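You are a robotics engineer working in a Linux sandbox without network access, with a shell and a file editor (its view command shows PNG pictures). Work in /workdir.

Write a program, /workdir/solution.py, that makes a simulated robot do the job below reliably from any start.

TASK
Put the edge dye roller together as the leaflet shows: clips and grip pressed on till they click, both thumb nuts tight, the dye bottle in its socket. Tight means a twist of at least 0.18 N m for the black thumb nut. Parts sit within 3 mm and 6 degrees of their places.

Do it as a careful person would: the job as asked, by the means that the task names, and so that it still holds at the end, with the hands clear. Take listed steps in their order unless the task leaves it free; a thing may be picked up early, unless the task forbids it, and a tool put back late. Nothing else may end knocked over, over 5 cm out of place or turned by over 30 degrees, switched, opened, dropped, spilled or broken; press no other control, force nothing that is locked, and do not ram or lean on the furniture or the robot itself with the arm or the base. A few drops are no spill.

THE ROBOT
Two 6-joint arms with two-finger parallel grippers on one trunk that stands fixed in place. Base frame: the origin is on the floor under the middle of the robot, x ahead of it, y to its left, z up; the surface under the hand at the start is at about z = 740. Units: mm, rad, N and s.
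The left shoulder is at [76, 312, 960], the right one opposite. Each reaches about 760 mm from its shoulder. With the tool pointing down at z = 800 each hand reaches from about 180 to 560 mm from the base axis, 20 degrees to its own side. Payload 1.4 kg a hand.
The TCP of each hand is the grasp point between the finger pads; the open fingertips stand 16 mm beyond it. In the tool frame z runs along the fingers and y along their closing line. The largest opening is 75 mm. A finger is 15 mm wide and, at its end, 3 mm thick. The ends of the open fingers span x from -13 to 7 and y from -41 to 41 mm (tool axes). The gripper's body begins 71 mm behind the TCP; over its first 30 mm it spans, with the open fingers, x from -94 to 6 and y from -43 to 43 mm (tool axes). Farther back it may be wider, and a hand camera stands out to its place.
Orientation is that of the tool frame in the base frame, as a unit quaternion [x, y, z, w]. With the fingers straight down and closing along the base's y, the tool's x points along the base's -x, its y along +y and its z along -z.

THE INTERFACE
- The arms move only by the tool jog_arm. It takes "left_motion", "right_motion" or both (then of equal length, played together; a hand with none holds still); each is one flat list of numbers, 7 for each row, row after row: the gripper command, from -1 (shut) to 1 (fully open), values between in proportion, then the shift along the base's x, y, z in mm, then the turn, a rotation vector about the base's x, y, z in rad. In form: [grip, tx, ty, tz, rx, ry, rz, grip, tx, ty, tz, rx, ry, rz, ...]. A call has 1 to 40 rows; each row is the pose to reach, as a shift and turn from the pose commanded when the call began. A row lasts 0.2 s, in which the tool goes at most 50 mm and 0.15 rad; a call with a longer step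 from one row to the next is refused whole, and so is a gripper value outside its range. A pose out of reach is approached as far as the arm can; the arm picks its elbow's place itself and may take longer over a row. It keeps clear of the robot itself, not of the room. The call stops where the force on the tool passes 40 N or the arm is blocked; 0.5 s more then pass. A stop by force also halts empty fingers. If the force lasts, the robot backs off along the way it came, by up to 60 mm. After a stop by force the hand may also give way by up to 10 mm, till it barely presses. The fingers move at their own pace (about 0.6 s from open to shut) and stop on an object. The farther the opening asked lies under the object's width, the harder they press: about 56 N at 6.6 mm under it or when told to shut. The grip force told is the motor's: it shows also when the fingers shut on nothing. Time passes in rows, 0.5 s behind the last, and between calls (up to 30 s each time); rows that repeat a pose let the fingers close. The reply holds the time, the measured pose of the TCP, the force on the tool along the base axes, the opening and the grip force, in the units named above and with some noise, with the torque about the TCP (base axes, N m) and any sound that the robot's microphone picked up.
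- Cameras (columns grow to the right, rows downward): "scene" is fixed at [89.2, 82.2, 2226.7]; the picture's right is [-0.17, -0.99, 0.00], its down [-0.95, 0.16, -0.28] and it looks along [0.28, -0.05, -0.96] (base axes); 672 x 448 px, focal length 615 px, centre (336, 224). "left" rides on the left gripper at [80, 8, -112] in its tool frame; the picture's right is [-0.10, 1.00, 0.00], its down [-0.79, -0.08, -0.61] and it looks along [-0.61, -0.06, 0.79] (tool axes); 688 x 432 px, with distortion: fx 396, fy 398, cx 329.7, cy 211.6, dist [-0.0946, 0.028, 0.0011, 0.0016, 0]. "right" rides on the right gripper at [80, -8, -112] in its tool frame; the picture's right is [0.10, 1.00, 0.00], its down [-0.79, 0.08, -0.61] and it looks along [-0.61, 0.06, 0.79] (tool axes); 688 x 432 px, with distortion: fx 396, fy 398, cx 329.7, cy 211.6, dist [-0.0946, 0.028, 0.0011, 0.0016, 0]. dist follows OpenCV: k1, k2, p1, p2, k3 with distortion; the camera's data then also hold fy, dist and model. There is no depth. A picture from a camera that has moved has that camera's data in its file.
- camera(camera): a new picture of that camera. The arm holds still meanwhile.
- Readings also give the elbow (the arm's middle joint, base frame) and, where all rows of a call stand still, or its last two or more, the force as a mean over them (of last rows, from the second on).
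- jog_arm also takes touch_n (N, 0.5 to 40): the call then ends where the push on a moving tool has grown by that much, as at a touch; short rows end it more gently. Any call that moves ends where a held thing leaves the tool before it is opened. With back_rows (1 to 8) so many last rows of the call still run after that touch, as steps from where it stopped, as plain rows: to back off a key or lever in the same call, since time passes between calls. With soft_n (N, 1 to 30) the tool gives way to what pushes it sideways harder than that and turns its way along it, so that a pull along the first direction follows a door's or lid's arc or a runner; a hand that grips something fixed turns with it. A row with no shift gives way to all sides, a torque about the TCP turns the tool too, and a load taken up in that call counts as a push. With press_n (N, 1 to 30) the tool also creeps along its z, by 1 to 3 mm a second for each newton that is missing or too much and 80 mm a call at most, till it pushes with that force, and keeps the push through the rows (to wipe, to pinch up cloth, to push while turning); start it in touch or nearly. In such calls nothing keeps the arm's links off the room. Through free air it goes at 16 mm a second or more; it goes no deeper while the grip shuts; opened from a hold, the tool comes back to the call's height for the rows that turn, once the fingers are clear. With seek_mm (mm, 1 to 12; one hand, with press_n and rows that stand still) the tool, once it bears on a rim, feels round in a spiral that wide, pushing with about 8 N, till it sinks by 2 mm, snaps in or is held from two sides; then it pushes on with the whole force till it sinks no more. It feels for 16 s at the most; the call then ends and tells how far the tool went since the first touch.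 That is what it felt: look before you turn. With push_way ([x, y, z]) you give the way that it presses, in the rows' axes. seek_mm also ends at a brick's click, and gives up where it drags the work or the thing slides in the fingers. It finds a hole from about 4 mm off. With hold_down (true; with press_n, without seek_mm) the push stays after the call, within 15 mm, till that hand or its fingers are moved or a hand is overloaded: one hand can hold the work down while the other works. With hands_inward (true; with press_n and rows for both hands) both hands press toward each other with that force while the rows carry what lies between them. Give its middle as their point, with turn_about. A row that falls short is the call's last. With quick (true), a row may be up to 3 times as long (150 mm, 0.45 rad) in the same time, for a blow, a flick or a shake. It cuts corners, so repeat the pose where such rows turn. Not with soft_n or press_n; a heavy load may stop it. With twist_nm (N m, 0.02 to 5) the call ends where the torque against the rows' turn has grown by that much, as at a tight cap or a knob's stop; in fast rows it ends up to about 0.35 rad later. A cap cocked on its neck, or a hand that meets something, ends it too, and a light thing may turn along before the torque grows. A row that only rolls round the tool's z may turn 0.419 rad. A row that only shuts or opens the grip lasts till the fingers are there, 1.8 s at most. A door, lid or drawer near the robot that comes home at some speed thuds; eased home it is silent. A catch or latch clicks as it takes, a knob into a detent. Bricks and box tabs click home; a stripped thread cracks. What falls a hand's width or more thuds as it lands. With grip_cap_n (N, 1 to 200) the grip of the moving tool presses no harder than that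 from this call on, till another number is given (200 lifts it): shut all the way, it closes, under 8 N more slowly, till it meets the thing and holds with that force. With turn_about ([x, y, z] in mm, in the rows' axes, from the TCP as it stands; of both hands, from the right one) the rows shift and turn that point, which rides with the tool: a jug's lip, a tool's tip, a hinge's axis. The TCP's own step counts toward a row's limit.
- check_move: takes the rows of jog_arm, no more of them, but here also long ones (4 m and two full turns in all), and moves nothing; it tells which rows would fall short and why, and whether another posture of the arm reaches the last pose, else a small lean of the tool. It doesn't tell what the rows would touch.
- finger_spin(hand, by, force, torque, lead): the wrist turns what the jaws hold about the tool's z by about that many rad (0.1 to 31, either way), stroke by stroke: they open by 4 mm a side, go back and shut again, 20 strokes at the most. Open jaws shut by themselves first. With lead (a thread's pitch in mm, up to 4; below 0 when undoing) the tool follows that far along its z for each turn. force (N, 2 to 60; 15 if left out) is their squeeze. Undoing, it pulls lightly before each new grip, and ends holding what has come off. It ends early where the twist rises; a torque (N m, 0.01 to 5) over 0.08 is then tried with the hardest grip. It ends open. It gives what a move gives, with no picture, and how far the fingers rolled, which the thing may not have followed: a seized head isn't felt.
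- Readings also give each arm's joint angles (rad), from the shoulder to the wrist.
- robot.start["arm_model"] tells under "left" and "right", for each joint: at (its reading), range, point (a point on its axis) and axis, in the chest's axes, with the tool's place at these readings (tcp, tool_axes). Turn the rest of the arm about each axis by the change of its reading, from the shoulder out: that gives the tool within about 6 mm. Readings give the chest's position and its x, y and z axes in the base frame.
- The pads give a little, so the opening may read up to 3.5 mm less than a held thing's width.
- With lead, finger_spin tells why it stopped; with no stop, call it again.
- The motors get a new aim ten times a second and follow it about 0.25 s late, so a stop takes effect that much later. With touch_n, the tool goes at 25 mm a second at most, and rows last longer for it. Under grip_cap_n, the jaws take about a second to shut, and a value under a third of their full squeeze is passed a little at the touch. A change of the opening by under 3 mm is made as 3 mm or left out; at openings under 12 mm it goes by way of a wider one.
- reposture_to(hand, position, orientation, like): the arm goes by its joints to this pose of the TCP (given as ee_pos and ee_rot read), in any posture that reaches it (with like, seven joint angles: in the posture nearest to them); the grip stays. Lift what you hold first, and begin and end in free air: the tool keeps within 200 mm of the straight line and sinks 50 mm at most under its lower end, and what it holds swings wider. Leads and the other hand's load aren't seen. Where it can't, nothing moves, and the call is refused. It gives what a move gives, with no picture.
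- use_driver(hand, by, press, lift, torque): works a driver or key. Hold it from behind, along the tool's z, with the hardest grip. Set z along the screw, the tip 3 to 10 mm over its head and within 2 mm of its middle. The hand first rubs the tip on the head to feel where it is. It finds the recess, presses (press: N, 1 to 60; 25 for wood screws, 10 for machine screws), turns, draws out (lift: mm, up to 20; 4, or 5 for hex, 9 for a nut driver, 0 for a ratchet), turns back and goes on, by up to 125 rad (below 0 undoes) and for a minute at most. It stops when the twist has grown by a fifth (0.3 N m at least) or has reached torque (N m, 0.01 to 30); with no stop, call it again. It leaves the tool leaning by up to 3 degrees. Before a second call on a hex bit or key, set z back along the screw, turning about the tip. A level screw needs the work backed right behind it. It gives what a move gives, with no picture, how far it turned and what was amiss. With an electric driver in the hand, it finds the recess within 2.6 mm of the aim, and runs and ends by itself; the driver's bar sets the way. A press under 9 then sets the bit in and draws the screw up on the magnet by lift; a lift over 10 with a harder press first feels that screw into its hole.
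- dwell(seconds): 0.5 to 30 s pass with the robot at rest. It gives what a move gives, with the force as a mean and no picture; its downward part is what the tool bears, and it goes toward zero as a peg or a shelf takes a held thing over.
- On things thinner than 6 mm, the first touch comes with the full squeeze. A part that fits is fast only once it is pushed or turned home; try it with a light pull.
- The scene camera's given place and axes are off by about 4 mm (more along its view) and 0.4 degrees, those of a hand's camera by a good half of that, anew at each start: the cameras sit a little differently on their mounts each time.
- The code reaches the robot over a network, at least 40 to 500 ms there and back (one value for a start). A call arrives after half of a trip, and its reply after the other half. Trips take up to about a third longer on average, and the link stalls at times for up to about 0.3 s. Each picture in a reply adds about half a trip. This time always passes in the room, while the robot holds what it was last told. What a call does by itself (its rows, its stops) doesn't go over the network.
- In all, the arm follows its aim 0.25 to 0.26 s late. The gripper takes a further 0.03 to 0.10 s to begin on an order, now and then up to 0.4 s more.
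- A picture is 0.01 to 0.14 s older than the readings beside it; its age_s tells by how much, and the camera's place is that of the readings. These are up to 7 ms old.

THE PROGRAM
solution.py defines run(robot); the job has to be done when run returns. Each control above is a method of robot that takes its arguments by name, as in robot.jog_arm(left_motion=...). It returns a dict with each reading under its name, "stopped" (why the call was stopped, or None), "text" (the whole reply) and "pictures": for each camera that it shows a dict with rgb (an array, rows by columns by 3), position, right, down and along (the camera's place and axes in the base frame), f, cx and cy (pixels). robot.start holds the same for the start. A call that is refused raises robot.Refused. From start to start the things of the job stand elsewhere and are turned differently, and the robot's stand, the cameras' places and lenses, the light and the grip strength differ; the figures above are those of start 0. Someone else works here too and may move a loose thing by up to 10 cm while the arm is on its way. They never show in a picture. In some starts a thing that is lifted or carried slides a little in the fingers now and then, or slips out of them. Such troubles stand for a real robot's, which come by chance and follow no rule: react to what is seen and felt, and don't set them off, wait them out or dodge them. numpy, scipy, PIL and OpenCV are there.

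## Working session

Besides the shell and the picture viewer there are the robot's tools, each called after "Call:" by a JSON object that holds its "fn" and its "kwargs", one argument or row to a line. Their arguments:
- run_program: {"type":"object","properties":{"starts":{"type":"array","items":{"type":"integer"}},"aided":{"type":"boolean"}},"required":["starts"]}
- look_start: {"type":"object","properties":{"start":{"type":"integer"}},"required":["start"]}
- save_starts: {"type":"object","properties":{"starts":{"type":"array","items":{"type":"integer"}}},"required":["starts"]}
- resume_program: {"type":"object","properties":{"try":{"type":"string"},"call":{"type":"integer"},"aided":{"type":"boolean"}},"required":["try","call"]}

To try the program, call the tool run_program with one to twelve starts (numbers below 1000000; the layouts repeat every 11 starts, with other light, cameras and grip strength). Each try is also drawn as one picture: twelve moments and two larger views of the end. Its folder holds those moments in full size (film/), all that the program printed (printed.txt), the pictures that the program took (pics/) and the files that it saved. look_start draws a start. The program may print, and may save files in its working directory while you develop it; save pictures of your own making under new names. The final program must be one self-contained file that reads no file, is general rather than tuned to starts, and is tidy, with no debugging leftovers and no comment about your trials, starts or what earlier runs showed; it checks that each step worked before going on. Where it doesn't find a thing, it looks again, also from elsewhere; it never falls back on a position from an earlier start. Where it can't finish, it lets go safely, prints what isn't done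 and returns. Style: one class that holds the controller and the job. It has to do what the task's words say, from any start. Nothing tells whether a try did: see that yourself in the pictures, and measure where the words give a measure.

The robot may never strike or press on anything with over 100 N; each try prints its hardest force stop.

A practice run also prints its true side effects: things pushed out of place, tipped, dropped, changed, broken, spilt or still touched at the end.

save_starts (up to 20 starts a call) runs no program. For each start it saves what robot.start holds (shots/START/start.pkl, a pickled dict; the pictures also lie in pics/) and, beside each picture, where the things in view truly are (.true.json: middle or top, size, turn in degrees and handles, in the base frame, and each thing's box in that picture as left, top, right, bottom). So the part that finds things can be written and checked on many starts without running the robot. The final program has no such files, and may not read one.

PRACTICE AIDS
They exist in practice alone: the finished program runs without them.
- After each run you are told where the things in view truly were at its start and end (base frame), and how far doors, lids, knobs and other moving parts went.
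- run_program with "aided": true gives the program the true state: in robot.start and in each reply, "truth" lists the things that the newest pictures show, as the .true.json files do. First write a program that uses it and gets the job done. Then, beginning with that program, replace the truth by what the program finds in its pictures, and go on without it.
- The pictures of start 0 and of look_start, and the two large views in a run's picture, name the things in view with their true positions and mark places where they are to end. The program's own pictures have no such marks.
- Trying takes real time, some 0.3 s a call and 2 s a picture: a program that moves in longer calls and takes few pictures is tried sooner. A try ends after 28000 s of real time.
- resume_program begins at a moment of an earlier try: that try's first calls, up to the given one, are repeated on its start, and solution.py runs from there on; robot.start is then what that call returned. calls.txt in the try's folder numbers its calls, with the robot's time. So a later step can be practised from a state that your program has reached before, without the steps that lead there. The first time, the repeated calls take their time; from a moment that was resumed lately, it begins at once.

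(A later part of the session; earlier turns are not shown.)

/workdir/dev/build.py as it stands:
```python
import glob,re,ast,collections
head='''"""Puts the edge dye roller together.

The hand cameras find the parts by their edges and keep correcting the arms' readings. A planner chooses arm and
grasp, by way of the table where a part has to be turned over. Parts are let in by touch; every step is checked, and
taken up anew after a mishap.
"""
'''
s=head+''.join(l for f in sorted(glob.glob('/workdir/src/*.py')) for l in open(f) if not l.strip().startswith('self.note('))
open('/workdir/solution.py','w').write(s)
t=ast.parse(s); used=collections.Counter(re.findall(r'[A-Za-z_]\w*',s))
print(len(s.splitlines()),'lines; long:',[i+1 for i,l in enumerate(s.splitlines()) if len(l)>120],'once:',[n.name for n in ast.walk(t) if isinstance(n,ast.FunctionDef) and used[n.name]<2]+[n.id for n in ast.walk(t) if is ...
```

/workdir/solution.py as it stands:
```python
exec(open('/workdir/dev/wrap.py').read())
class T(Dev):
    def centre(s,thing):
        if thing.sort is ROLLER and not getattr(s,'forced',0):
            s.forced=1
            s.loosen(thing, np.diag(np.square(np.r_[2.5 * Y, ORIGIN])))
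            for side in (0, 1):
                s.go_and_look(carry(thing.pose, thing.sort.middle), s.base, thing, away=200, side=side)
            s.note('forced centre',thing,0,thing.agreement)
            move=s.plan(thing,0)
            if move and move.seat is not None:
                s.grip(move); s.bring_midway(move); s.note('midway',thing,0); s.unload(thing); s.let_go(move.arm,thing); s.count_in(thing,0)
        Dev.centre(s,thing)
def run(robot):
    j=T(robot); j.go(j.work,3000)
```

Call:
{"fn": "run_program", "kwargs": {
  "starts": [167,168,169,170,171,172,173,174,175,176,177,178]
}}

```text
start 167: the program ran to its end; ended at 1578 s after 710 calls; force stops 0; side effects: none; picture: runs/024_start167/film.png
truly, at the start (base frame, mm): dye trough middle [398.0, 382.0, 763.0], turned 158.0 degrees; small dye bottle middle [503.0, 533.0, 756.0], turned 19.0 degrees; bearing cheek middle [473.0, 322.0, 772.0], turned -71.0 degrees; bearing cheek middle [492.0, 265.0, 772.0], turned -71.0 degrees; black wiper bar middle [571.0, 313.0, 761.0], turned -71.0 degrees; brass roller middle [534.0, -246.0, 781.0], turned 158.0 degrees; steel work plate middle [529.0, -392.0, 763.0], turned -112.0 degrees; blue guide fence middle [501.0, -461.0, 771.0], turned -112.0 degrees; red bearing clip middle [660.0, -21.0, 747.0], turned 33.0 degrees; red bearing clip middle [526.0, -1.0, 759.0], turned 98.0 degrees; black turning grip middle [634.0, -238.0, 765.0], turned -112.0 degrees; black thumb nut middle [362.0, -116.0, 752.0], turned -31.0 degrees; black thumb nut middle [364.0, -20.0, 752.0], turned 111.0 degrees; roller parts board middle [510.0, 308.0, 750.0], turned -71.0 degrees; roller rest middle [548.0, -344.0, 762.0], turned -112.0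 degrees
truly, at the end (base frame, mm): dye trough middle [532.0, -1.0, 766.0], turned 90.0 degrees; small dye bottle middle [563.0, 78.0, 801.0], turned -42.0 degrees; bearing cheek middle [533.0, -37.0, 775.0], turned -90.0 degrees; bearing cheek middle [533.0, 36.0, 775.0], turned -90.0 degrees; black wiper bar middle [559.0, -1.0, 794.0], turned -90.0 degrees; brass roller middle [525.0, -9.0, 788.0], turned 179.0 degrees; steel work plate middle [533.0, 12.0, 811.0], turned -90.0 degrees; blue guide fence middle [532.0, 26.0, 823.0], turned -90.0 degrees; red bearing clip middle [525.0, 36.0, 800.0], turned 90.0 degrees; red bearing clip middle [525.0, -37.0, 800.0], turned 90.0 degrees; black turning grip middle [524.0, -60.0, 788.0], turned -1.0 degrees; black thumb nut middle [603.0, 28.0, 830.0], turned 4.0 degrees; black thumb nut middle [463.0, 28.0, 830.0], turned -79.0 degrees
While trying to fit the trough: the trough does not seem to sit.

start 168: the program ran to its end; ended at 1477 s after 622 calls; force stops 0; side effects: none; picture: runs/024_start168/film.png
truly, at the start (base frame, mm): dye trough middle [500.0, 471.0, 754.0], turned -37.0 degrees; small dye bottle middle [734.0, 278.0, 789.0], turned -108.0 degrees; bearing cheek middle [529.0, 266.0, 772.0], turned -92.0 degrees; bearing cheek middle [527.0, 206.0, 772.0], turned -92.0 degrees; black wiper bar middle [617.0, 222.0, 761.0], turned -92.0 degrees; brass roller middle [417.0, -236.0, 781.0], turned 171.0 degrees; steel work plate middle [444.0, -379.0, 763.0], turned -99.0 degrees; blue guide fence middle [432.0, -452.0, 771.0], turned -99.0 degrees; red bearing clip middle [662.0, 180.0, 747.0], turned -27.0 degrees; red bearing clip middle [428.0, 284.0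, 747.0], turned 176.0 degrees; black turning grip middle [512.0, -205.0, 765.0], turned -99.0 degrees; black thumb nut middle [585.0, -581.0, 752.0], turned -7.0 degrees; black thumb nut middle [703.0, -226.0, 752.0], turned -65.0 degrees; roller rest middle [452.0, -328.0, 762.0], turned -99.0 degrees
truly, at the end (base frame, mm): dye trough middle [533.0, -50.0, 766.0], turned -90.0 degrees; small dye bottle middle [564.0, 28.0, 801.0], turned -153.0 degrees; bearing cheek middle [533.0, -86.0, 775.0], turned -90.0 degrees; bearing cheek middle [533.0, -14.0, 775.0], turned -90.0 degrees; black wiper bar middle [559.0, -50.0, 794.0], turned -90.0 degrees; brass roller middle [525.0, -59.0, 788.0], turned -180.0 degrees; steel work plate middle [532.0, -39.0, 811.0], turned -90.0 degrees; blue guide fence middle [534.0, -23.0, 823.0], turned -90.0 degrees; red bearing clip middle [525.0, -86.0, 800.0], turned -89.0 degrees; red bearing clip middle [525.0, -14.0, 800.0], turned 90.0 degrees; black turning grip middle [525.0, -110.0, 788.0], turned 178.0 degrees; black thumb nut middle [463.0, -22.0, 830.0], turned 44.0 degrees; black thumb nut middle [603.0, -22.0, 830.0], turned -64.0 degrees
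While trying to fit the nut: the nut is not where it was.

start 169: the program ran to its end; ended at 1552 s after 704 calls; force stops 0; side effects: none; picture: runs/024_start169/film.png
truly, at the start (base frame, mm): dye trough middle [701.0, 373.0, 754.0], turned -147.0 degrees; small dye bottle middle [656.0, 231.0, 789.0], turned 147.0 degrees; bearing cheek middle [467.0, 266.0, 772.0], turned -94.0 degrees; bearing cheek middle [463.0, 206.0, 772.0], turned -94.0 degrees; black wiper bar middle [554.0, 220.0, 761.0], turned -94.0 degrees; brass roller middle [380.0, -271.0, 781.0], turned 173.0 degrees; steel work plate middle [413.0, -413.0, 763.0], turned -97.0 degrees; blue guide fence middle [404.0, -487.0, 771.0], turned -97.0 degrees; red bearing clip middle [576.0, 418.0, 747.0], turned -70.0 degrees; red bearing clip middle [406.0, 68.0, 747.0], turned 77.0 degrees; black turning grip middle [474.0, -237.0, 765.0], turned -97.0 degrees; black thumb nut middle [379.0, -62.0, 752.0], turned 152.0 degrees; black thumb nut middle [404.0, -159.0, 752.0], turned -92.0 degrees; roller rest middle [419.0, -362.0, 762.0], turned -97.0 degrees; roller parts board middle [495.0, 239.0, 750.0], turned -94.0 degrees
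truly, at the end (base frame, mm): dye trough middle [532.0, -49.0, 766.0], turned 90.0 degrees; small dye bottle middle [562.0, 29.0, 801.0], turned 102.0 degrees; bearing cheek middle [533.0, -86.0, 775.0], turned -90.0 degrees; bearing cheek middle [533.0, -14.0, 775.0], turned -90.0 degrees; black wiper bar middle [559.0, -51.0, 794.0], turned -89.0 degrees; brass roller middle [525.0, -59.0, 788.0], turned 1.0 degrees; steel work plate middle [533.0, -39.0, 811.0], turned -90.0 degrees; blue guide fence middle [534.0, -23.0, 823.0], turned -90.0 degrees; red bearing clip middle [525.0, -14.0, 800.0], turned -91.0 degrees; red bearing clip middle [525.0, -86.0, 800.0], turned 91.0 degrees; black turning grip middle [525.0, -110.0, 788.0], turned 4.0 degrees; black thumb nut middle [603.0, -22.0, 830.0], turned 95.0 degrees; black thumb nut middle [463.0, -22.0, 830.0], turned 60.0 degrees

start 170: the program ran to its end; ended at 1571 s after 614 calls; force stops 0; side effects: none; picture: runs/024_start170/film.png
truly, at the start (base frame, mm): dye trough middle [546.0, 399.0, 763.0], turned -47.0 degrees; small dye bottle middle [756.0, 382.0, 789.0], turned -171.0 degrees; bearing cheek middle [503.0, 292.0, 772.0], turned -91.0 degrees; bearing cheek middle [502.0, 232.0, 772.0], turned -91.0 degrees; black wiper bar middle [592.0, 251.0, 761.0], turned -91.0 degrees; brass roller middle [505.0, -296.0, 781.0], turned 159.0 degrees; steel work plate middle [502.0, -442.0, 763.0], turned -111.0 degrees; blue guide fence middle [475.0, -511.0, 771.0], turned -111.0 degrees; red bearing clip middle [407.0, 247.0, 747.0], turned 120.0 degrees; red bearing clip middle [669.0, -50.0, 747.0], turned 153.0 degrees; black turning grip middle [605.0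, -287.0, 765.0], turned -111.0 degrees; black thumb nut middle [662.0, 104.0, 752.0], turned -11.0 degrees; black thumb nut middle [387.0, -67.0, 752.0], turned 148.0 degrees; roller parts board middle [533.0, 267.0, 750.0], turned -91.0 degrees; roller rest middle [520.0, -394.0, 762.0], turned -111.0 degrees
truly, at the end (base frame, mm): dye trough middle [533.0, -51.0, 766.0], turned -90.0 degrees; small dye bottle middle [564.0, 28.0, 801.0], turned 144.0 degrees; bearing cheek middle [533.0, -86.0, 775.0], turned -90.0 degrees; bearing cheek middle [533.0, -14.0, 775.0], turned -90.0 degrees; black wiper bar middle [559.0, -51.0, 794.0], turned -90.0 degrees; brass roller middle [525.0, -58.0, 788.0], turned 180.0 degrees; steel work plate middle [533.0, -39.0, 811.0], turned -90.0 degrees; blue guide fence middle [534.0, -23.0, 823.0], turned -90.0 degrees; red bearing clip middle [525.0, -14.0, 800.0], turned 89.0 degrees; red bearing clip middle [525.0, -86.0, 800.0], turned 90.0 degrees; black turning grip middle [525.0, -109.0, 788.0], turned 180.0 degrees; black thumb nut middle [603.0, -22.0, 830.0], turned -55.0 degrees; black thumb nut middle [463.0, -22.0, 830.0], turned 73.0 degrees

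start 171: the program ran to its end; ended at 1666 s after 715 calls; force stops 0; side effects: none; picture: runs/024_start171/film.png
truly, at the start (base frame, mm): dye trough middle [652.0, 233.0, 754.0], turned -86.0 degrees; small dye bottle middle [470.0, 131.0, 768.0], turned 14.0 degrees; bearing cheek middle [398.0, 354.0, 772.0], turned -80.0 degrees; bearing cheek middle [409.0, 295.0, 772.0], turned -80.0 degrees; black wiper bar middle [494.0, 330.0, 761.0], turned -80.0 degrees; brass roller middle [416.0, -182.0, 781.0], turned 152.0 degrees; steel work plate middle [396.0, -326.0, 763.0], turned -118.0 degrees; blue guide fence middle [361.0, -392.0, 771.0], turned -118.0 degrees; red bearing clip middle [426.0, 52.0, 747.0], turned -35.0 degrees; red bearing clip middle [424.0, 232.0, 756.0], turned 30.0 degrees; black turning grip middle [516.0, -184.0, 765.0], turned -118.0 degrees; black thumb nut middle [682.0, 114.0, 752.0], turned -48.0 degrees; black thumb nut middle [654.0, -62.0, 752.0], turned -104.0 degrees; roller rest middle [419.0, -281.0, 762.0], turned -118.0 degrees; roller parts board middle [432.0, 334.0, 750.0], turned -80.0 degrees
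truly, at the end (base frame, mm): dye trough middle [533.0, 49.0, 766.0], turned -90.0 degrees; small dye bottle middle [564.0, 128.0, 801.0], turned 27.0 degrees; bearing cheek middle [533.0, 13.0, 775.0], turned -90.0 degrees; bearing cheek middle [533.0, 86.0, 775.0], turned -90.0 degrees; black wiper bar middle [559.0, 50.0, 794.0], turned -90.0 degrees; brass roller middle [524.0, 42.0, 788.0], turned 179.0 degrees; steel work plate middle [532.0, 60.0, 811.0], turned -90.0 degrees; blue guide fence middle [533.0, 77.0, 823.0], turned -90.0 degrees; red bearing clip middle [525.0, 13.0, 800.0], turned -90.0 degrees; red bearing clip middle [525.0, 86.0, 800.0], turned 90.0 degrees; black turning grip middle [524.0, -9.0, 788.0], turned 178.0 degrees; black thumb nut middle [603.0, 78.0, 830.0], turned -77.0 degrees; black thumb nut middle [463.0, 78.0, 830.0], turned -69.0 degrees
While trying to fit the trough: the trough is not where it was.

start 172: the program ran to its end; ended at 1517 s after 704 calls; force stops 0; side effects: none; picture: runs/024_start172/film.png
truly, at the start (base frame, mm): dye trough middle [440.0, 486.0, 763.0], turned -166.0 degrees; small dye bottle middle [707.0, 416.0, 789.0], turned -98.0 degrees; bearing cheek middle [489.0, 373.0, 772.0], turned -92.0 degrees; bearing cheek middle [486.0, 313.0, 772.0], turned -92.0 degrees; black wiper bar middle [577.0, 329.0, 761.0], turned -92.0 degrees; brass roller middle [430.0, -175.0, 781.0], turned -176.0 degrees; steel work plate middle [489.0, -308.0, 763.0], turned -86.0 degrees; blue guide fence middle [494.0, -383.0, 771.0], turned -86.0 degrees; red bearing clip middle [503.0, 173.0, 747.0], turned -104.0 degrees; red bearing clip middle [630.0, 168.0, 747.0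], turned 48.0 degrees; black turning grip middle [517.0, -124.0, 765.0], turned -86.0 degrees; black thumb nut middle [530.0, -494.0, 752.0], turned -33.0 degrees; black thumb nut middle [735.0, -214.0, 752.0], turned 127.0 degrees; roller rest middle [485.0, -258.0, 762.0], turned -86.0 degrees; roller parts board middle [518.0, 347.0, 750.0], turned -92.0 degrees
truly, at the end (base frame, mm): dye trough middle [582.0, 49.0, 766.0], turned 90.0 degrees; small dye bottle middle [614.0, 128.0, 801.0], turned -162.0 degrees; bearing cheek middle [583.0, 86.0, 775.0], turned -90.0 degrees; bearing cheek middle [583.0, 13.0, 775.0], turned -90.0 degrees; black wiper bar middle [609.0, 50.0, 794.0], turned -91.0 degrees; brass roller middle [575.0, 41.0, 788.0], turned 179.0 degrees; steel work plate middle [582.0, 61.0, 811.0], turned -90.0 degrees; blue guide fence middle [584.0, 77.0, 823.0], turned -90.0 degrees; red bearing clip middle [575.0, 86.0, 800.0], turned -91.0 degrees; red bearing clip middle [575.0, 13.0, 800.0], turned 90.0 degrees; black turning grip middle [574.0, -10.0, 788.0], turned -1.0 degrees; black thumb nut middle [513.0, 78.0, 830.0], turned 49.0 degrees; black thumb nut middle [653.0, 78.0, 830.0], turned -111.0 degrees
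While trying to fit the trough: the trough does not seem to sit.

start 173: the program ran to its end; ended at 1565 s after 663 calls; force stops 0; side effects: none; picture: runs/024_start173/film.png
truly, at the start (base frame, mm): dye trough middle [364.0, 333.0, 763.0], turned 103.0 degrees; small dye bottle middle [673.0, 212.0, 789.0], turned 105.0 degrees; bearing cheek middle [447.0, 252.0, 772.0], turned -75.0 degrees; bearing cheek middle [463.0, 194.0, 772.0], turned -75.0 degrees; black wiper bar middle [544.0, 237.0, 761.0], turned -75.0 degrees; brass roller middle [409.0, -231.0, 781.0], turned 167.0 degrees; steel work plate middle [425.0, -376.0, 763.0], turned -103.0 degrees; blue guide fence middle [407.0, -448.0, 771.0], turned -103.0 degrees; red bearing clip middle [418.0, 8.0, 747.0], turned -54.0 degrees; red bearing clip middle [552.0, 435.0, 747.0], turned 111.0 degrees; black turning grip middle [506.0, -208.0, 765.0], turned -103.0 degrees; black thumb nut middle [650.0, -57.0, 752.0], turned 107.0 degrees; black thumb nut middle [616.0, -237.0, 752.0], turned -159.0 degrees; roller rest middle [437.0, -326.0, 762.0], turned -103.0 degrees; roller parts board middle [482.0, 236.0, 750.0], turned -75.0 degrees
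truly, at the end (base frame, mm): dye trough middle [532.0, -51.0, 766.0], turned -90.0 degrees; small dye bottle middle [563.0, 28.0, 801.0], turned 74.0 degrees; bearing cheek middle [533.0, -86.0, 775.0], turned -90.0 degrees; bearing cheek middle [533.0, -14.0, 775.0], turned -90.0 degrees; black wiper bar middle [559.0, -50.0, 794.0], turned -90.0 degrees; brass roller middle [524.0, -59.0, 788.0], turned 180.0 degrees; steel work plate middle [533.0, -39.0, 811.0], turned -90.0 degrees; blue guide fence middle [533.0, -24.0, 823.0], turned -90.0 degrees; red bearing clip middle [525.0, -86.0, 800.0], turned -90.0 degrees; red bearing clip middle [525.0, -14.0, 800.0], turned 90.0 degrees; black turning grip middle [524.0, -109.0, 788.0], turned 179.0 degrees; black thumb nut middle [463.0, -22.0, 830.0], turned 83.0 degrees; black thumb nut middle [603.0, -22.0, 830.0], turned -165.0 degrees
While trying to fit the nut: the nut was missed.
While trying to fit the nut: the nut does not seem to sit.

start 174: the program ran to its end; ended at 1425 s after 631 calls; force stops 0; side effects: none; picture: runs/024_start174/film.png
truly, at the start (base frame, mm): dye trough middle [348.0, 356.0, 754.0], turned 119.0 degrees; small dye bottle middle [547.0, 551.0, 789.0], turned -63.0 degrees; bearing cheek middle [508.0, 375.0, 772.0], turned -90.0 degrees; bearing cheek middle [508.0, 315.0, 772.0], turned -90.0 degrees; black wiper bar middle [598.0, 335.0, 761.0], turned -90.0 degrees; brass roller middle [435.0, -165.0, 781.0], turned -179.0 degrees; steel work plate middle [488.0, -300.0, 763.0], turned -89.0 degrees; blue guide fence middle [489.0, -375.0, 771.0], turned -89.0 degrees; red bearing clip middle [432.0, 280.0, 747.0], turned 169.0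 degrees; red bearing clip middle [667.0, 241.0, 747.0], turned -138.0 degrees; black turning grip middle [524.0, -118.0, 765.0], turned -89.0 degrees; black thumb nut middle [351.0, -14.0, 752.0], turned 19.0 degrees; black thumb nut middle [690.0, -75.0, 752.0], turned -8.0 degrees; roller rest middle [487.0, -249.0, 762.0], turned -89.0 degrees; roller parts board middle [538.0, 350.0, 750.0], turned -90.0 degrees
truly, at the end (base frame, mm): dye trough middle [533.0, 51.0, 766.0], turned 90.0 degrees; small dye bottle middle [564.0, 128.0, 801.0], turned -154.0 degrees; bearing cheek middle [533.0, 14.0, 775.0], turned -90.0 degrees; bearing cheek middle [533.0, 86.0, 775.0], turned -90.0 degrees; black wiper bar middle [559.0, 49.0, 794.0], turned -90.0 degrees; brass roller middle [525.0, 41.0, 788.0], turned 180.0 degrees; steel work plate middle [534.0, 61.0, 811.0], turned -90.0 degrees; blue guide fence middle [534.0, 77.0, 823.0], turned -90.0 degrees; red bearing clip middle [525.0, 86.0, 800.0], turned -91.0 degrees; red bearing clip middle [525.0, 14.0, 800.0], turned -91.0 degrees; black turning grip middle [524.0, -9.0, 788.0], turned 179.0 degrees; black thumb nut middle [463.0, 78.0, 830.0], turned -38.0 degrees; black thumb nut middle [603.0, 78.0, 830.0], turned 97.0 degrees

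start 175: the program ran to its end; ended at 1382 s after 585 calls; force stops 0; side effects: none; picture: runs/024_start175/film.png
truly, at the start (base frame, mm): dye trough middle [670.0, 349.0, 754.0], turned -100.0 degrees; small dye bottle middle [319.0, 294.0, 789.0], turned -51.0 degrees; bearing cheek middle [463.0, 554.0, 772.0], turned -86.0 degrees; bearing cheek middle [466.0, 495.0, 772.0], turned -86.0 degrees; black wiper bar middle [555.0, 520.0, 761.0], turned -86.0 degrees; brass roller middle [530.0, -15.0, 781.0], turned 157.0 degrees; steel work plate middle [522.0, -161.0, 763.0], turned -113.0 degrees; blue guide fence middle [493.0, -229.0, 771.0], turned -113.0 degrees; red bearing clip middle [384.0, 602.0, 747.0], turned 66.0 degrees; red bearing clip middle [423.0, 368.0, 748.0], turned 51.0 degrees; black turning grip middle [630.0, -9.0, 765.0], turned -113.0 degrees; black thumb nut middle [661.0, -49.0, 761.0], turned 64.0 degrees; black thumb nut middle [591.0, 104.0, 752.0], turned 33.0 degrees; roller parts board middle [494.0, 531.0, 750.0], turned -86.0 degrees; roller rest middle [542.0, -114.0, 762.0], turned -113.0 degrees
truly, at the end (base frame, mm): dye trough middle [482.0, 200.0, 766.0], turned -90.0 degrees; small dye bottle middle [512.0, 279.0, 801.0], turned 114.0 degrees; bearing cheek middle [483.0, 164.0, 775.0], turned -90.0 degrees; black wiper bar middle [509.0, 199.0, 794.0], turned -90.0 degrees; brass roller middle [474.0, 192.0, 788.0], turned 180.0 degrees; steel work plate middle [483.0, 210.0, 811.0], turned -90.0 degrees; blue guide fence middle [482.0, 226.0, 823.0], turned -90.0 degrees; red bearing clip middle [475.0, 236.0, 800.0], turned 90.0 degrees; red bearing clip middle [475.0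, 164.0, 800.0], turned 90.0 degrees; black turning grip middle [474.0, 141.0, 788.0], turned 0.0 degrees; black thumb nut middle [553.0, 228.0, 830.0], turned 7.0 degrees; black thumb nut middle [413.0, 228.0, 830.0], turned -41.0 degrees; roller parts board middle [494.0, 532.0, 750.0], turned -86.0 degrees

start 176: the program ran to its end; ended at 1642 s after 703 calls; force stops 0; side effects: none; picture: runs/024_start176/film.png
truly, at the start (base frame, mm): dye trough middle [550.0, 440.0, 759.0], turned 3.0 degrees; small dye bottle middle [471.0, 356.0, 797.0], turned 77.0 degrees; bearing cheek middle [480.0, 293.0, 772.0], turned -100.0 degrees; bearing cheek middle [470.0, 233.0, 772.0], turned -100.0 degrees; black wiper bar middle [562.0, 238.0, 761.0], turned -100.0 degrees; brass roller middle [497.0, -286.0, 781.0], turned -180.0 degrees; steel work plate middle [547.0, -423.0, 763.0], turned -90.0 degrees; blue guide fence middle [548.0, -497.0, 771.0], turned -90.0 degrees; red bearing clip middle [428.0, 35.0, 747.0], turned 153.0 degrees; red bearing clip middle [653.0, 175.0, 747.0], turned -17.0 degrees; black turning grip middle [586.0, -241.0, 765.0], turned -90.0 degrees; black thumb nut middle [352.0, -235.0, 752.0], turned -77.0 degrees; black thumb nut middle [682.0, -122.0, 752.0], turned -34.0 degrees; roller rest middle [547.0, -372.0, 762.0], turned -90.0 degrees; roller parts board middle [505.0, 263.0, 750.0], turned -100.0 degrees
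truly, at the end (base frame, mm): dye trough middle [532.0, -49.0, 766.0], turned -90.0 degrees; small dye bottle middle [563.0, 28.0, 801.0], turned 62.0 degrees; bearing cheek middle [533.0, -14.0, 775.0], turned -90.0 degrees; bearing cheek middle [533.0, -86.0, 775.0], turned -90.0 degrees; black wiper bar middle [559.0, -50.0, 794.0], turned -89.0 degrees; brass roller middle [525.0, -59.0, 788.0], turned -180.0 degrees; steel work plate middle [534.0, -39.0, 811.0], turned -90.0 degrees; blue guide fence middle [534.0, -23.0, 823.0], turned -90.0 degrees; red bearing clip middle [525.0, -14.0, 800.0], turned -90.0 degrees; red bearing clip middle [525.0, -86.0, 800.0], turned 90.0 degrees; black turning grip middle [525.0, -109.0, 788.0], turned 8.0 degrees; black thumb nut middle [463.0, -22.0, 830.0], turned -31.0 degrees; black thumb nut middle [603.0, -22.0, 830.0], turned -50.0 degrees
While trying to fit the wiper: the wiper does not seem to sit.

start 177: the program ran to its end; ended at 1458 s after 619 calls; force stops 0; side effects: none; picture: runs/024_start177/film.png
truly, at the start (base frame, mm): dye trough middle [259.0, 140.0, 754.0], turned -148.0 degrees; small dye bottle middle [390.0, -31.0, 756.0], turned -178.0 degrees; bearing cheek middle [548.0, 149.0, 772.0], turned -105.0 degrees; bearing cheek middle [533.0, 91.0, 772.0], turned -105.0 degrees; black wiper bar middle [625.0, 87.0, 761.0], turned -105.0 degrees; brass roller middle [427.0, -437.0, 781.0], turned 166.0 degrees; steel work plate middle [442.0, -582.0, 763.0], turned -104.0 degrees; blue guide fence middle [425.0, -654.0, 771.0], turned -104.0 degrees; red bearing clip middle [446.0, -318.0, 747.0], turned 143.0 degrees; red bearing clip middle [655.0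, 43.0, 747.0], turned 115.0 degrees; black turning grip middle [524.0, -415.0, 765.0], turned -104.0 degrees; black thumb nut middle [344.0, -206.0, 752.0], turned -35.0 degrees; black thumb nut middle [667.0, -337.0, 752.0], turned -46.0 degrees; roller rest middle [454.0, -533.0, 762.0], turned -104.0 degrees
truly, at the end (base frame, mm): dye trough middle [482.0, -199.0, 766.0], turned 90.0 degrees; small dye bottle middle [514.0, -122.0, 801.0], turned 157.0 degrees; bearing cheek middle [483.0, -237.0, 775.0], turned -90.0 degrees; bearing cheek middle [483.0, -164.0, 775.0], turned -90.0 degrees; black wiper bar middle [509.0, -201.0, 794.0], turned -90.0 degrees; brass roller middle [475.0, -209.0, 788.0], turned -179.0 degrees; steel work plate middle [484.0, -189.0, 811.0], turned -90.0 degrees; blue guide fence middle [484.0, -174.0, 823.0], turned -90.0 degrees; red bearing clip middle [475.0, -237.0, 800.0], turned 91.0 degrees; black turning grip middle [475.0, -259.0, 788.0], turned 180.0 degrees; black thumb nut middle [413.0, -172.0, 830.0], turned 134.0 degrees; black thumb nut middle [553.0, -172.0, 830.0], turned -56.0 degrees; roller rest middle [455.0, -533.0, 762.0], turned -104.0 degrees

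start 178: the program ran to its end; ended at 1765 s after 728 calls; force stops 0; side effects: none; picture: runs/024_start178/film.png
truly, at the start (base frame, mm): dye trough middle [398.0, 382.0, 763.0], turned 158.0 degrees; small dye bottle middle [503.0, 533.0, 756.0], turned 19.0 degrees; bearing cheek middle [473.0, 322.0, 772.0], turned -71.0 degrees; bearing cheek middle [492.0, 265.0, 772.0], turned -71.0 degrees; black wiper bar middle [571.0, 313.0, 761.0], turned -71.0 degrees; brass roller middle [534.0, -246.0, 781.0], turned 158.0 degrees; steel work plate middle [529.0, -392.0, 763.0], turned -112.0 degrees; blue guide fence middle [501.0, -461.0, 771.0], turned -112.0 degrees; red bearing clip middle [660.0, -21.0, 747.0], turned 33.0 degrees; red bearing clip middle [526.0, -1.0, 759.0], turned 98.0 degrees; black turning grip middle [634.0, -238.0, 765.0], turned -112.0 degrees; black thumb nut middle [362.0, -116.0, 752.0], turned -31.0 degrees; black thumb nut middle [364.0, -20.0, 752.0], turned 111.0 degrees; roller rest middle [548.0, -344.0, 762.0], turned -112.0 degrees; roller parts board middle [510.0, 308.0, 750.0], turned -71.0 degrees
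truly, at the end (base frame, mm): dye trough middle [532.0, 1.0, 766.0], turned 90.0 degrees; small dye bottle middle [564.0, 78.0, 801.0], turned -27.0 degrees; bearing cheek middle [533.0, -36.0, 775.0], turned -90.0 degrees; bearing cheek middle [533.0, 36.0, 775.0], turned -90.0 degrees; black wiper bar middle [559.0, -2.0, 794.0], turned -90.0 degrees; brass roller middle [525.0, -9.0, 788.0], turned -180.0 degrees; steel work plate middle [533.0, 10.0, 811.0], turned -90.0 degrees; blue guide fence middle [533.0, 27.0, 823.0], turned -90.0 degrees; red bearing clip middle [525.0, 36.0, 800.0], turned 90.0 degrees; red bearing clip middle [525.0, -36.0, 800.0], turned 90.0 degrees; black turning grip middle [525.0, -60.0, 788.0], turned 0.0 degrees; black thumb nut middle [603.0, 28.0, 830.0], turned 0.0 degrees; black thumb nut middle [463.0, 28.0, 830.0], turned 142.0 degrees
```

```bash
cd /workdir; python3 dev/build.py; wc -l solution.py; for s in 167 168 169 170 171 172 173 174 175 176 177 178; do f=runs/024_start$s/log.txt; echo "== $s: $(grep -E 'centre roller|midway roller|centre wiper' $f | sed -E 's/^\[[0-9]+ [0-9]+s\] //; s/\)\(.*//; s/ 0 \([^ ]+ ([^ ]+) .*/ \1/' | tr '\n' ';') $(grep -E 'in plate' $f | sed -E 's/^\[[0-9]+ [0-9]+s\] //; s/\)\(.*/)/') presses $(grep -E 'press clip' $f | sed -E 's/.*\) ([0-9]+) F.*/\1/' | tr '\n' ' ') $(grep END $f | cut -d']' -f2)"; done
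```

```text
2183 lines; long: [] once: ['__init__']
2183 solution.py
== 167: forced centre roller -0.1;midway roller -0.2;centre roller -0.4;centre wiper -0.9; in plate 0 (0.1 1.6 4.3) presses 22 22 26   END cpu 77
== 168: forced centre roller 1.3;midway roller 0.1;centre roller -0.1;centre wiper 0.4; in plate 0 (-0.4 -0.1 5.7) presses 22 22   END cpu 71
== 169: forced centre roller 0.0;midway roller -0.2;centre roller -0.2;centre wiper -0.6; in plate 0 (0.3 -0.6 5.0) presses 22 22 26 28 28 32 22 26 28 28 32 22   END cpu 76
== 170: forced centre roller -0.0;midway roller 0.5;centre roller -0.0;centre wiper 0.0; in plate 0 (0.5 0.1 6.7) presses 22 26 22 26 28   END cpu 69
== 171: forced centre roller 1.0;midway roller 0.9;centre roller 0.9;centre wiper 0.2; in plate 0 (-0.0 -0.1 5.5) presses 22 22   END cpu 89
== 172: forced centre roller 1.1;midway roller 0.3;centre roller 0.3;centre wiper -0.2; in plate 0 (-0.1 0.6 6.8) presses 22 22 26   END cpu 70
== 173: forced centre roller 2.2;midway roller 0.4;centre roller 0.0;centre wiper -0.1; in plate 0 (0.1 -0.3 5.1) presses 22 26 22 26   END cpu 87
== 174: forced centre roller 0.8;midway roller 0.5;centre roller 0.4;centre wiper -0.7; in plate 0 (1.7 -1.2 7.6) presses 22 26 22 26   END cpu 75
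== 175: forced centre roller 1.3;midway roller 0.9;centre roller 0.9;centre wiper -0.6; in plate 0 (0.6 -0.1 4.7) presses 22 22   END cpu 65
== 176: forced centre roller 0.8;midway roller 0.2;centre roller 0.2;centre wiper 0.5; in plate 0 (0.4 -0.0 5.2) presses 22 26 22 26   END cpu 88
== 177: forced centre roller 0.0;midway roller 0.3;centre roller 0.3;centre wiper -1.6; in plate 0 (0.6 -0.9 4.2) presses 22 26 28 22 26   END cpu 79
== 178: forced centre roller -0.0;midway roller 0.3;centre roller -0.0;centre wiper -1.3; in plate 0 (0.4 -0.9 6.2) presses 22 22   END cpu 112
```

```bash
cd /workdir; for s in 168 171 173; do echo "=== $s"; grep -B9 -A5 "MISHAP" runs/024_start$s/log.txt | cut -c1-250; done
```

```text
=== 168
[464 1054s] stroke nut 0 (0.1 0.1 0.4)(0.5 0.6 -0.0) 11 1 2199.6 [-0.05 -0.06 -0.09] [-2.  -0.3  0.3] [ 0.3 -1.   0.3]
[466 1059s]    !! stopped in row 4 (right hand): the torque grew by the amount asked; the commanded pose is now the measured one
[466 1059s] stroke nut 0 (0.1 0.1 0.3)(0.5 0.6 -0.0) 12 2 2199.6 [ 0.15 -0.13 -0.06] [1.  0.7 1.1] [ 1.  -1.1  0. ]
       pic471 r parts b:0.74(1.2 -1.7 0.4)0.2 fence:0.71(0.3 -0.2 -0.4)0.1 plate:0.62(-0.1 0.0 -0.0)0.1 base:0.67(-0.1 -0.2 0.2)0.0 nut:0.68(0.1 -0.2 0.5)0.1
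[471 1066s] tight nut 0 (0.2 -0.0 0.7)(0.4 0.6 -0.0) 2199.6 0.68
[471 1066s] == fit the nut
[471 1066s] PICK nut (702.6 -227.0 740.0)(0.0 -0.1 -0.0) right seat 1 cost 2.5 w 27 skew (0 0 0) z (0.71 -0.00 -0.71) x (-0.71 -0.00 -0.71) -> z (0.61 0.35 -0.71) x (-0.61 -0.35 -0.71)
       pic473 r nut:0.04(0.0 0.0 0.0)0.0 WIDE:0.04(0.0 0.0 0.0)0.0
[473 1073s] LOST nut is not where it was
[473 1073s] MISHAP the nut is not where it was
[474 1076s] == find the nut
       pic476 r
[476 1079s] recognise nut (703 -227 752) 50 0.20 (755.7 -216.6 753.3)(-174.5 -0.0 89.9) 
       pic478 r base:0.68(-0.2 -1.4 -1.8)0.1 roller :0.50(-0.4 0.2 -0.1)0.1 cheek:0.00(0.0 0.0 0.0)0.0
[478 1083s] recognise nut (703 -227 752) 110 0.69 (671.7 -306.3 741.0)(3.0 -0.2 0.1) 
=== 171
       pic77 l base:0.69(1.1 -0.4 0.4)0.1 parts b:0.67(0.5 0.0 0.1)0.1
[77 200s] recognise bottle (291 87 757) 50 0.54 (289.3 136.6 756.8)(-94.2 -88.9 -175.0) 
       bottle:0.54(-1.4 0.8 0.3)1.4
       pic79 l base:0.64(0.7 -0.5 0.2)0.1 roller:0.00(0.0 0.0 0.0)0.0 bottle:0.50(0.2 -0.1 -0.0)0.3
[79 205s] FOUND bottle (289.5 136.5 756.7)(-96.2 -89.2 -173.1)
[79 205s] == fit the trough
[79 205s] PICK trough (357.1 -677.1 740.2)(0.2 -0.2 -0.2) right seat 0 cost 10.3 w 2 skew (0 0 0) z (0.00 -0.80 -0.61) x (0.00 0.61 -0.80) -> z (-0.00 0.79 -0.61) x (0.00 -0.61 -0.79)
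       pic82 r trough:0.34(0.0 0.0 0.0)0.0 WIDE:0.34(0.0 0.0 0.0)0.0
[82 216s] LOST trough is not where it was
[82 216s] MISHAP the trough is not where it was
[83 219s] == find the trough
       pic85 r
[85 222s] recognise trough (357 -677 754) 50 0.43 (387.4 -695.9 739.5)(89.9 -0.1 -0.3) 
       trough:0.36(0.0 0.0 0.0)0.0
       pic87 r trough:0.28(0.0 0.0 0.0)0.0
=== 173
[400 815s] released fence 0 (0.5 -0.7 -0.4)(-0.4 -0.3 0.2) 0.72 0.72 [ 0.3 -0.7 -0.1]
       fence:0.72(0.3 -0.7 -0.1)0.3
[400 815s] == fit the nut
[400 815s] PICK nut (615.8 -237.2 764.6)(-0.0 0.0 179.9) right seat None cost 22.2 w 18 skew (0 0 0) z (0.13 0.48 -0.87) x (0.22 0.84 0.50) -> z (0.35 0.61 -0.71) x (-0.35 -0.61 -0.71)
       pic402 r roller :0.55(2.0 -2.0 0.2)0.1 nut:0.81(0.5 -0.3 0.3)0.1
       pic405 r roller :0.53(0.4 0.2 -0.5)0.1 nut:0.81(-0.2 0.2 0.1)0.0
       pic407 r roller :0.51(-0.1 0.4 -0.7)0.1 nut:0.79(0.2 0.1 0.2)0.0
       pic410 r roller :0.53(0.2 0.2 -0.2)0.1 nut:0.80(0.3 0.1 0.3)0.1
[411 842s] LOST nut was missed
[411 842s] MISHAP the nut was missed
[412 845s] == find the nut
       pic414 r base:0.69(-1.5 1.2 -0.1)0.3 cheek:0.78(-0.4 0.1 -0.3)1.1 plate:0.78(0.3 -0.1 0.0)0.2
[414 850s] recognise nut (616 -237 752) 50 0.68 (621.0 -221.4 764.7)(0.0 -0.0 179.8) 
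       nut:0.68(1.2 0.3 0.0)0.1
       pic416 r nut:0.65(-0.0 0.9 0.4)0.1 nut:0.67(0.6 0.5 -0.5)0.1
--
[465 960s] lower nut 1 (1.0 -0.7 11.8)(-0.1 -0.1 0.0) F (-0.4 -0.2 0.6) lag (0.8 -0.6 2.4)
[466 961s] lower nut 1 (1.8 -1.1 10.6)(-0.3 -0.7 0.0) F (-1.1 -0.5 0.4) lag (1.4 -0.9 3.6)
[469 969s] wiggle nut 1 (1.8 -2.4 11.0)(-0.0 -0.2 -0.0) [-5.1  5.7] 10.77 F (3.7 -1.2 -1.3) lag (4.2 -2.7 8.5)
[470 973s] peck nut 1 (-0.7 1.1 6.1)(0.4 0.4 -0.0) [-0.5  0.5  0. ] 2.0 F (-0.1 0.0 1.8) lag (7.0 -3.3 16.1)
[471 976s] lower nut 1 (-0.3 0.5 6.4)(-0.3 -0.1 0.0) F (-0.6 -0.9 2.0) lag (1.7 -1.1 9.3)
[474 984s] wiggle nut 1 (-0.5 -0.4 6.7)(-0.0 -0.2 0.0) [-0.9 -0. ] 0.84 F (2.4 -0.1 0.4) lag (2.8 -2.2 8.3)
[475 987s] in nut 1 (-0.4 -0.2 6.8)(-0.0 -0.2 0.0) 2 F (-1.2 -0.2 0.0) lag (1.8 -0.7 5.1)
       pic481 l fence:0.63(0.1 -0.1 0.1)0.1 plate:0.52(-0.0 0.0 -0.0)0.0 base:0.00(0.0 0.0 0.0)0.0 nut:0.69(1.7 2.8 -1.3)1.1
[481 994s] released nut 1 (1.3 2.2 5.4)(1.0 0.2 -0.0) 0.69 0.69 [0.9 2.8 0.1]
[481 994s] MISHAP the nut does not seem to sit
[482 997s] == fit the nut
       pic484 l parts b:0.70(-0.8 -0.4 -0.3)0.0 fence:0.77(-0.2 -0.3 0.8)0.2 plate:0.80(-0.2 0.2 0.2)0.1 base:0.74(0.1 0.1 -0.2)0.1 nut:0.74(-0.1 -1.6 -0.3)0.3
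[484 1002s] released nut 1 (1.2 0.6 5.2)(1.1 -0.1 -0.0) 0.74 0.74 [-0.1  0.   1.1]
       nut:0.74(-0.0 0.0 1.1)0.4
[484 1002s] == tighten the nut
```

```bash
cd /workdir && ls && ls old src dev && wc -l solution.py && python3 dev/build.py && md5sum solution.py && grep -n "Dev\|wrap.py\|open(" solution.py | head
```

```text
dev
old
pics
runs
shots
solution.py
src
start0
tmp
dev:
__pycache__
ba.py
ba_state.pkl
build.py
cmp.py
ed.py
env.py
fing.py
lib.py
mock.py
mounts.pkl
mv.py
ov.py
probe_body.py
replay.py
shapes0.py
sheet.py
sim.py
sub.py
survey.pkl
tab.py
vis.py
wrap.py

old:
solution_022.py
src_014
src_015
src_018
src_019
src_020
src_022
src_pre19
src_pre20
v1

src:
a_geom.py
b_parts.py
c_arm.py
d_see.py
e_job.py
2183 solution.py
2183 lines; long: [] once: ['__init__']
3dce47cca19bb463fa07ec77f638d348  solution.py
```

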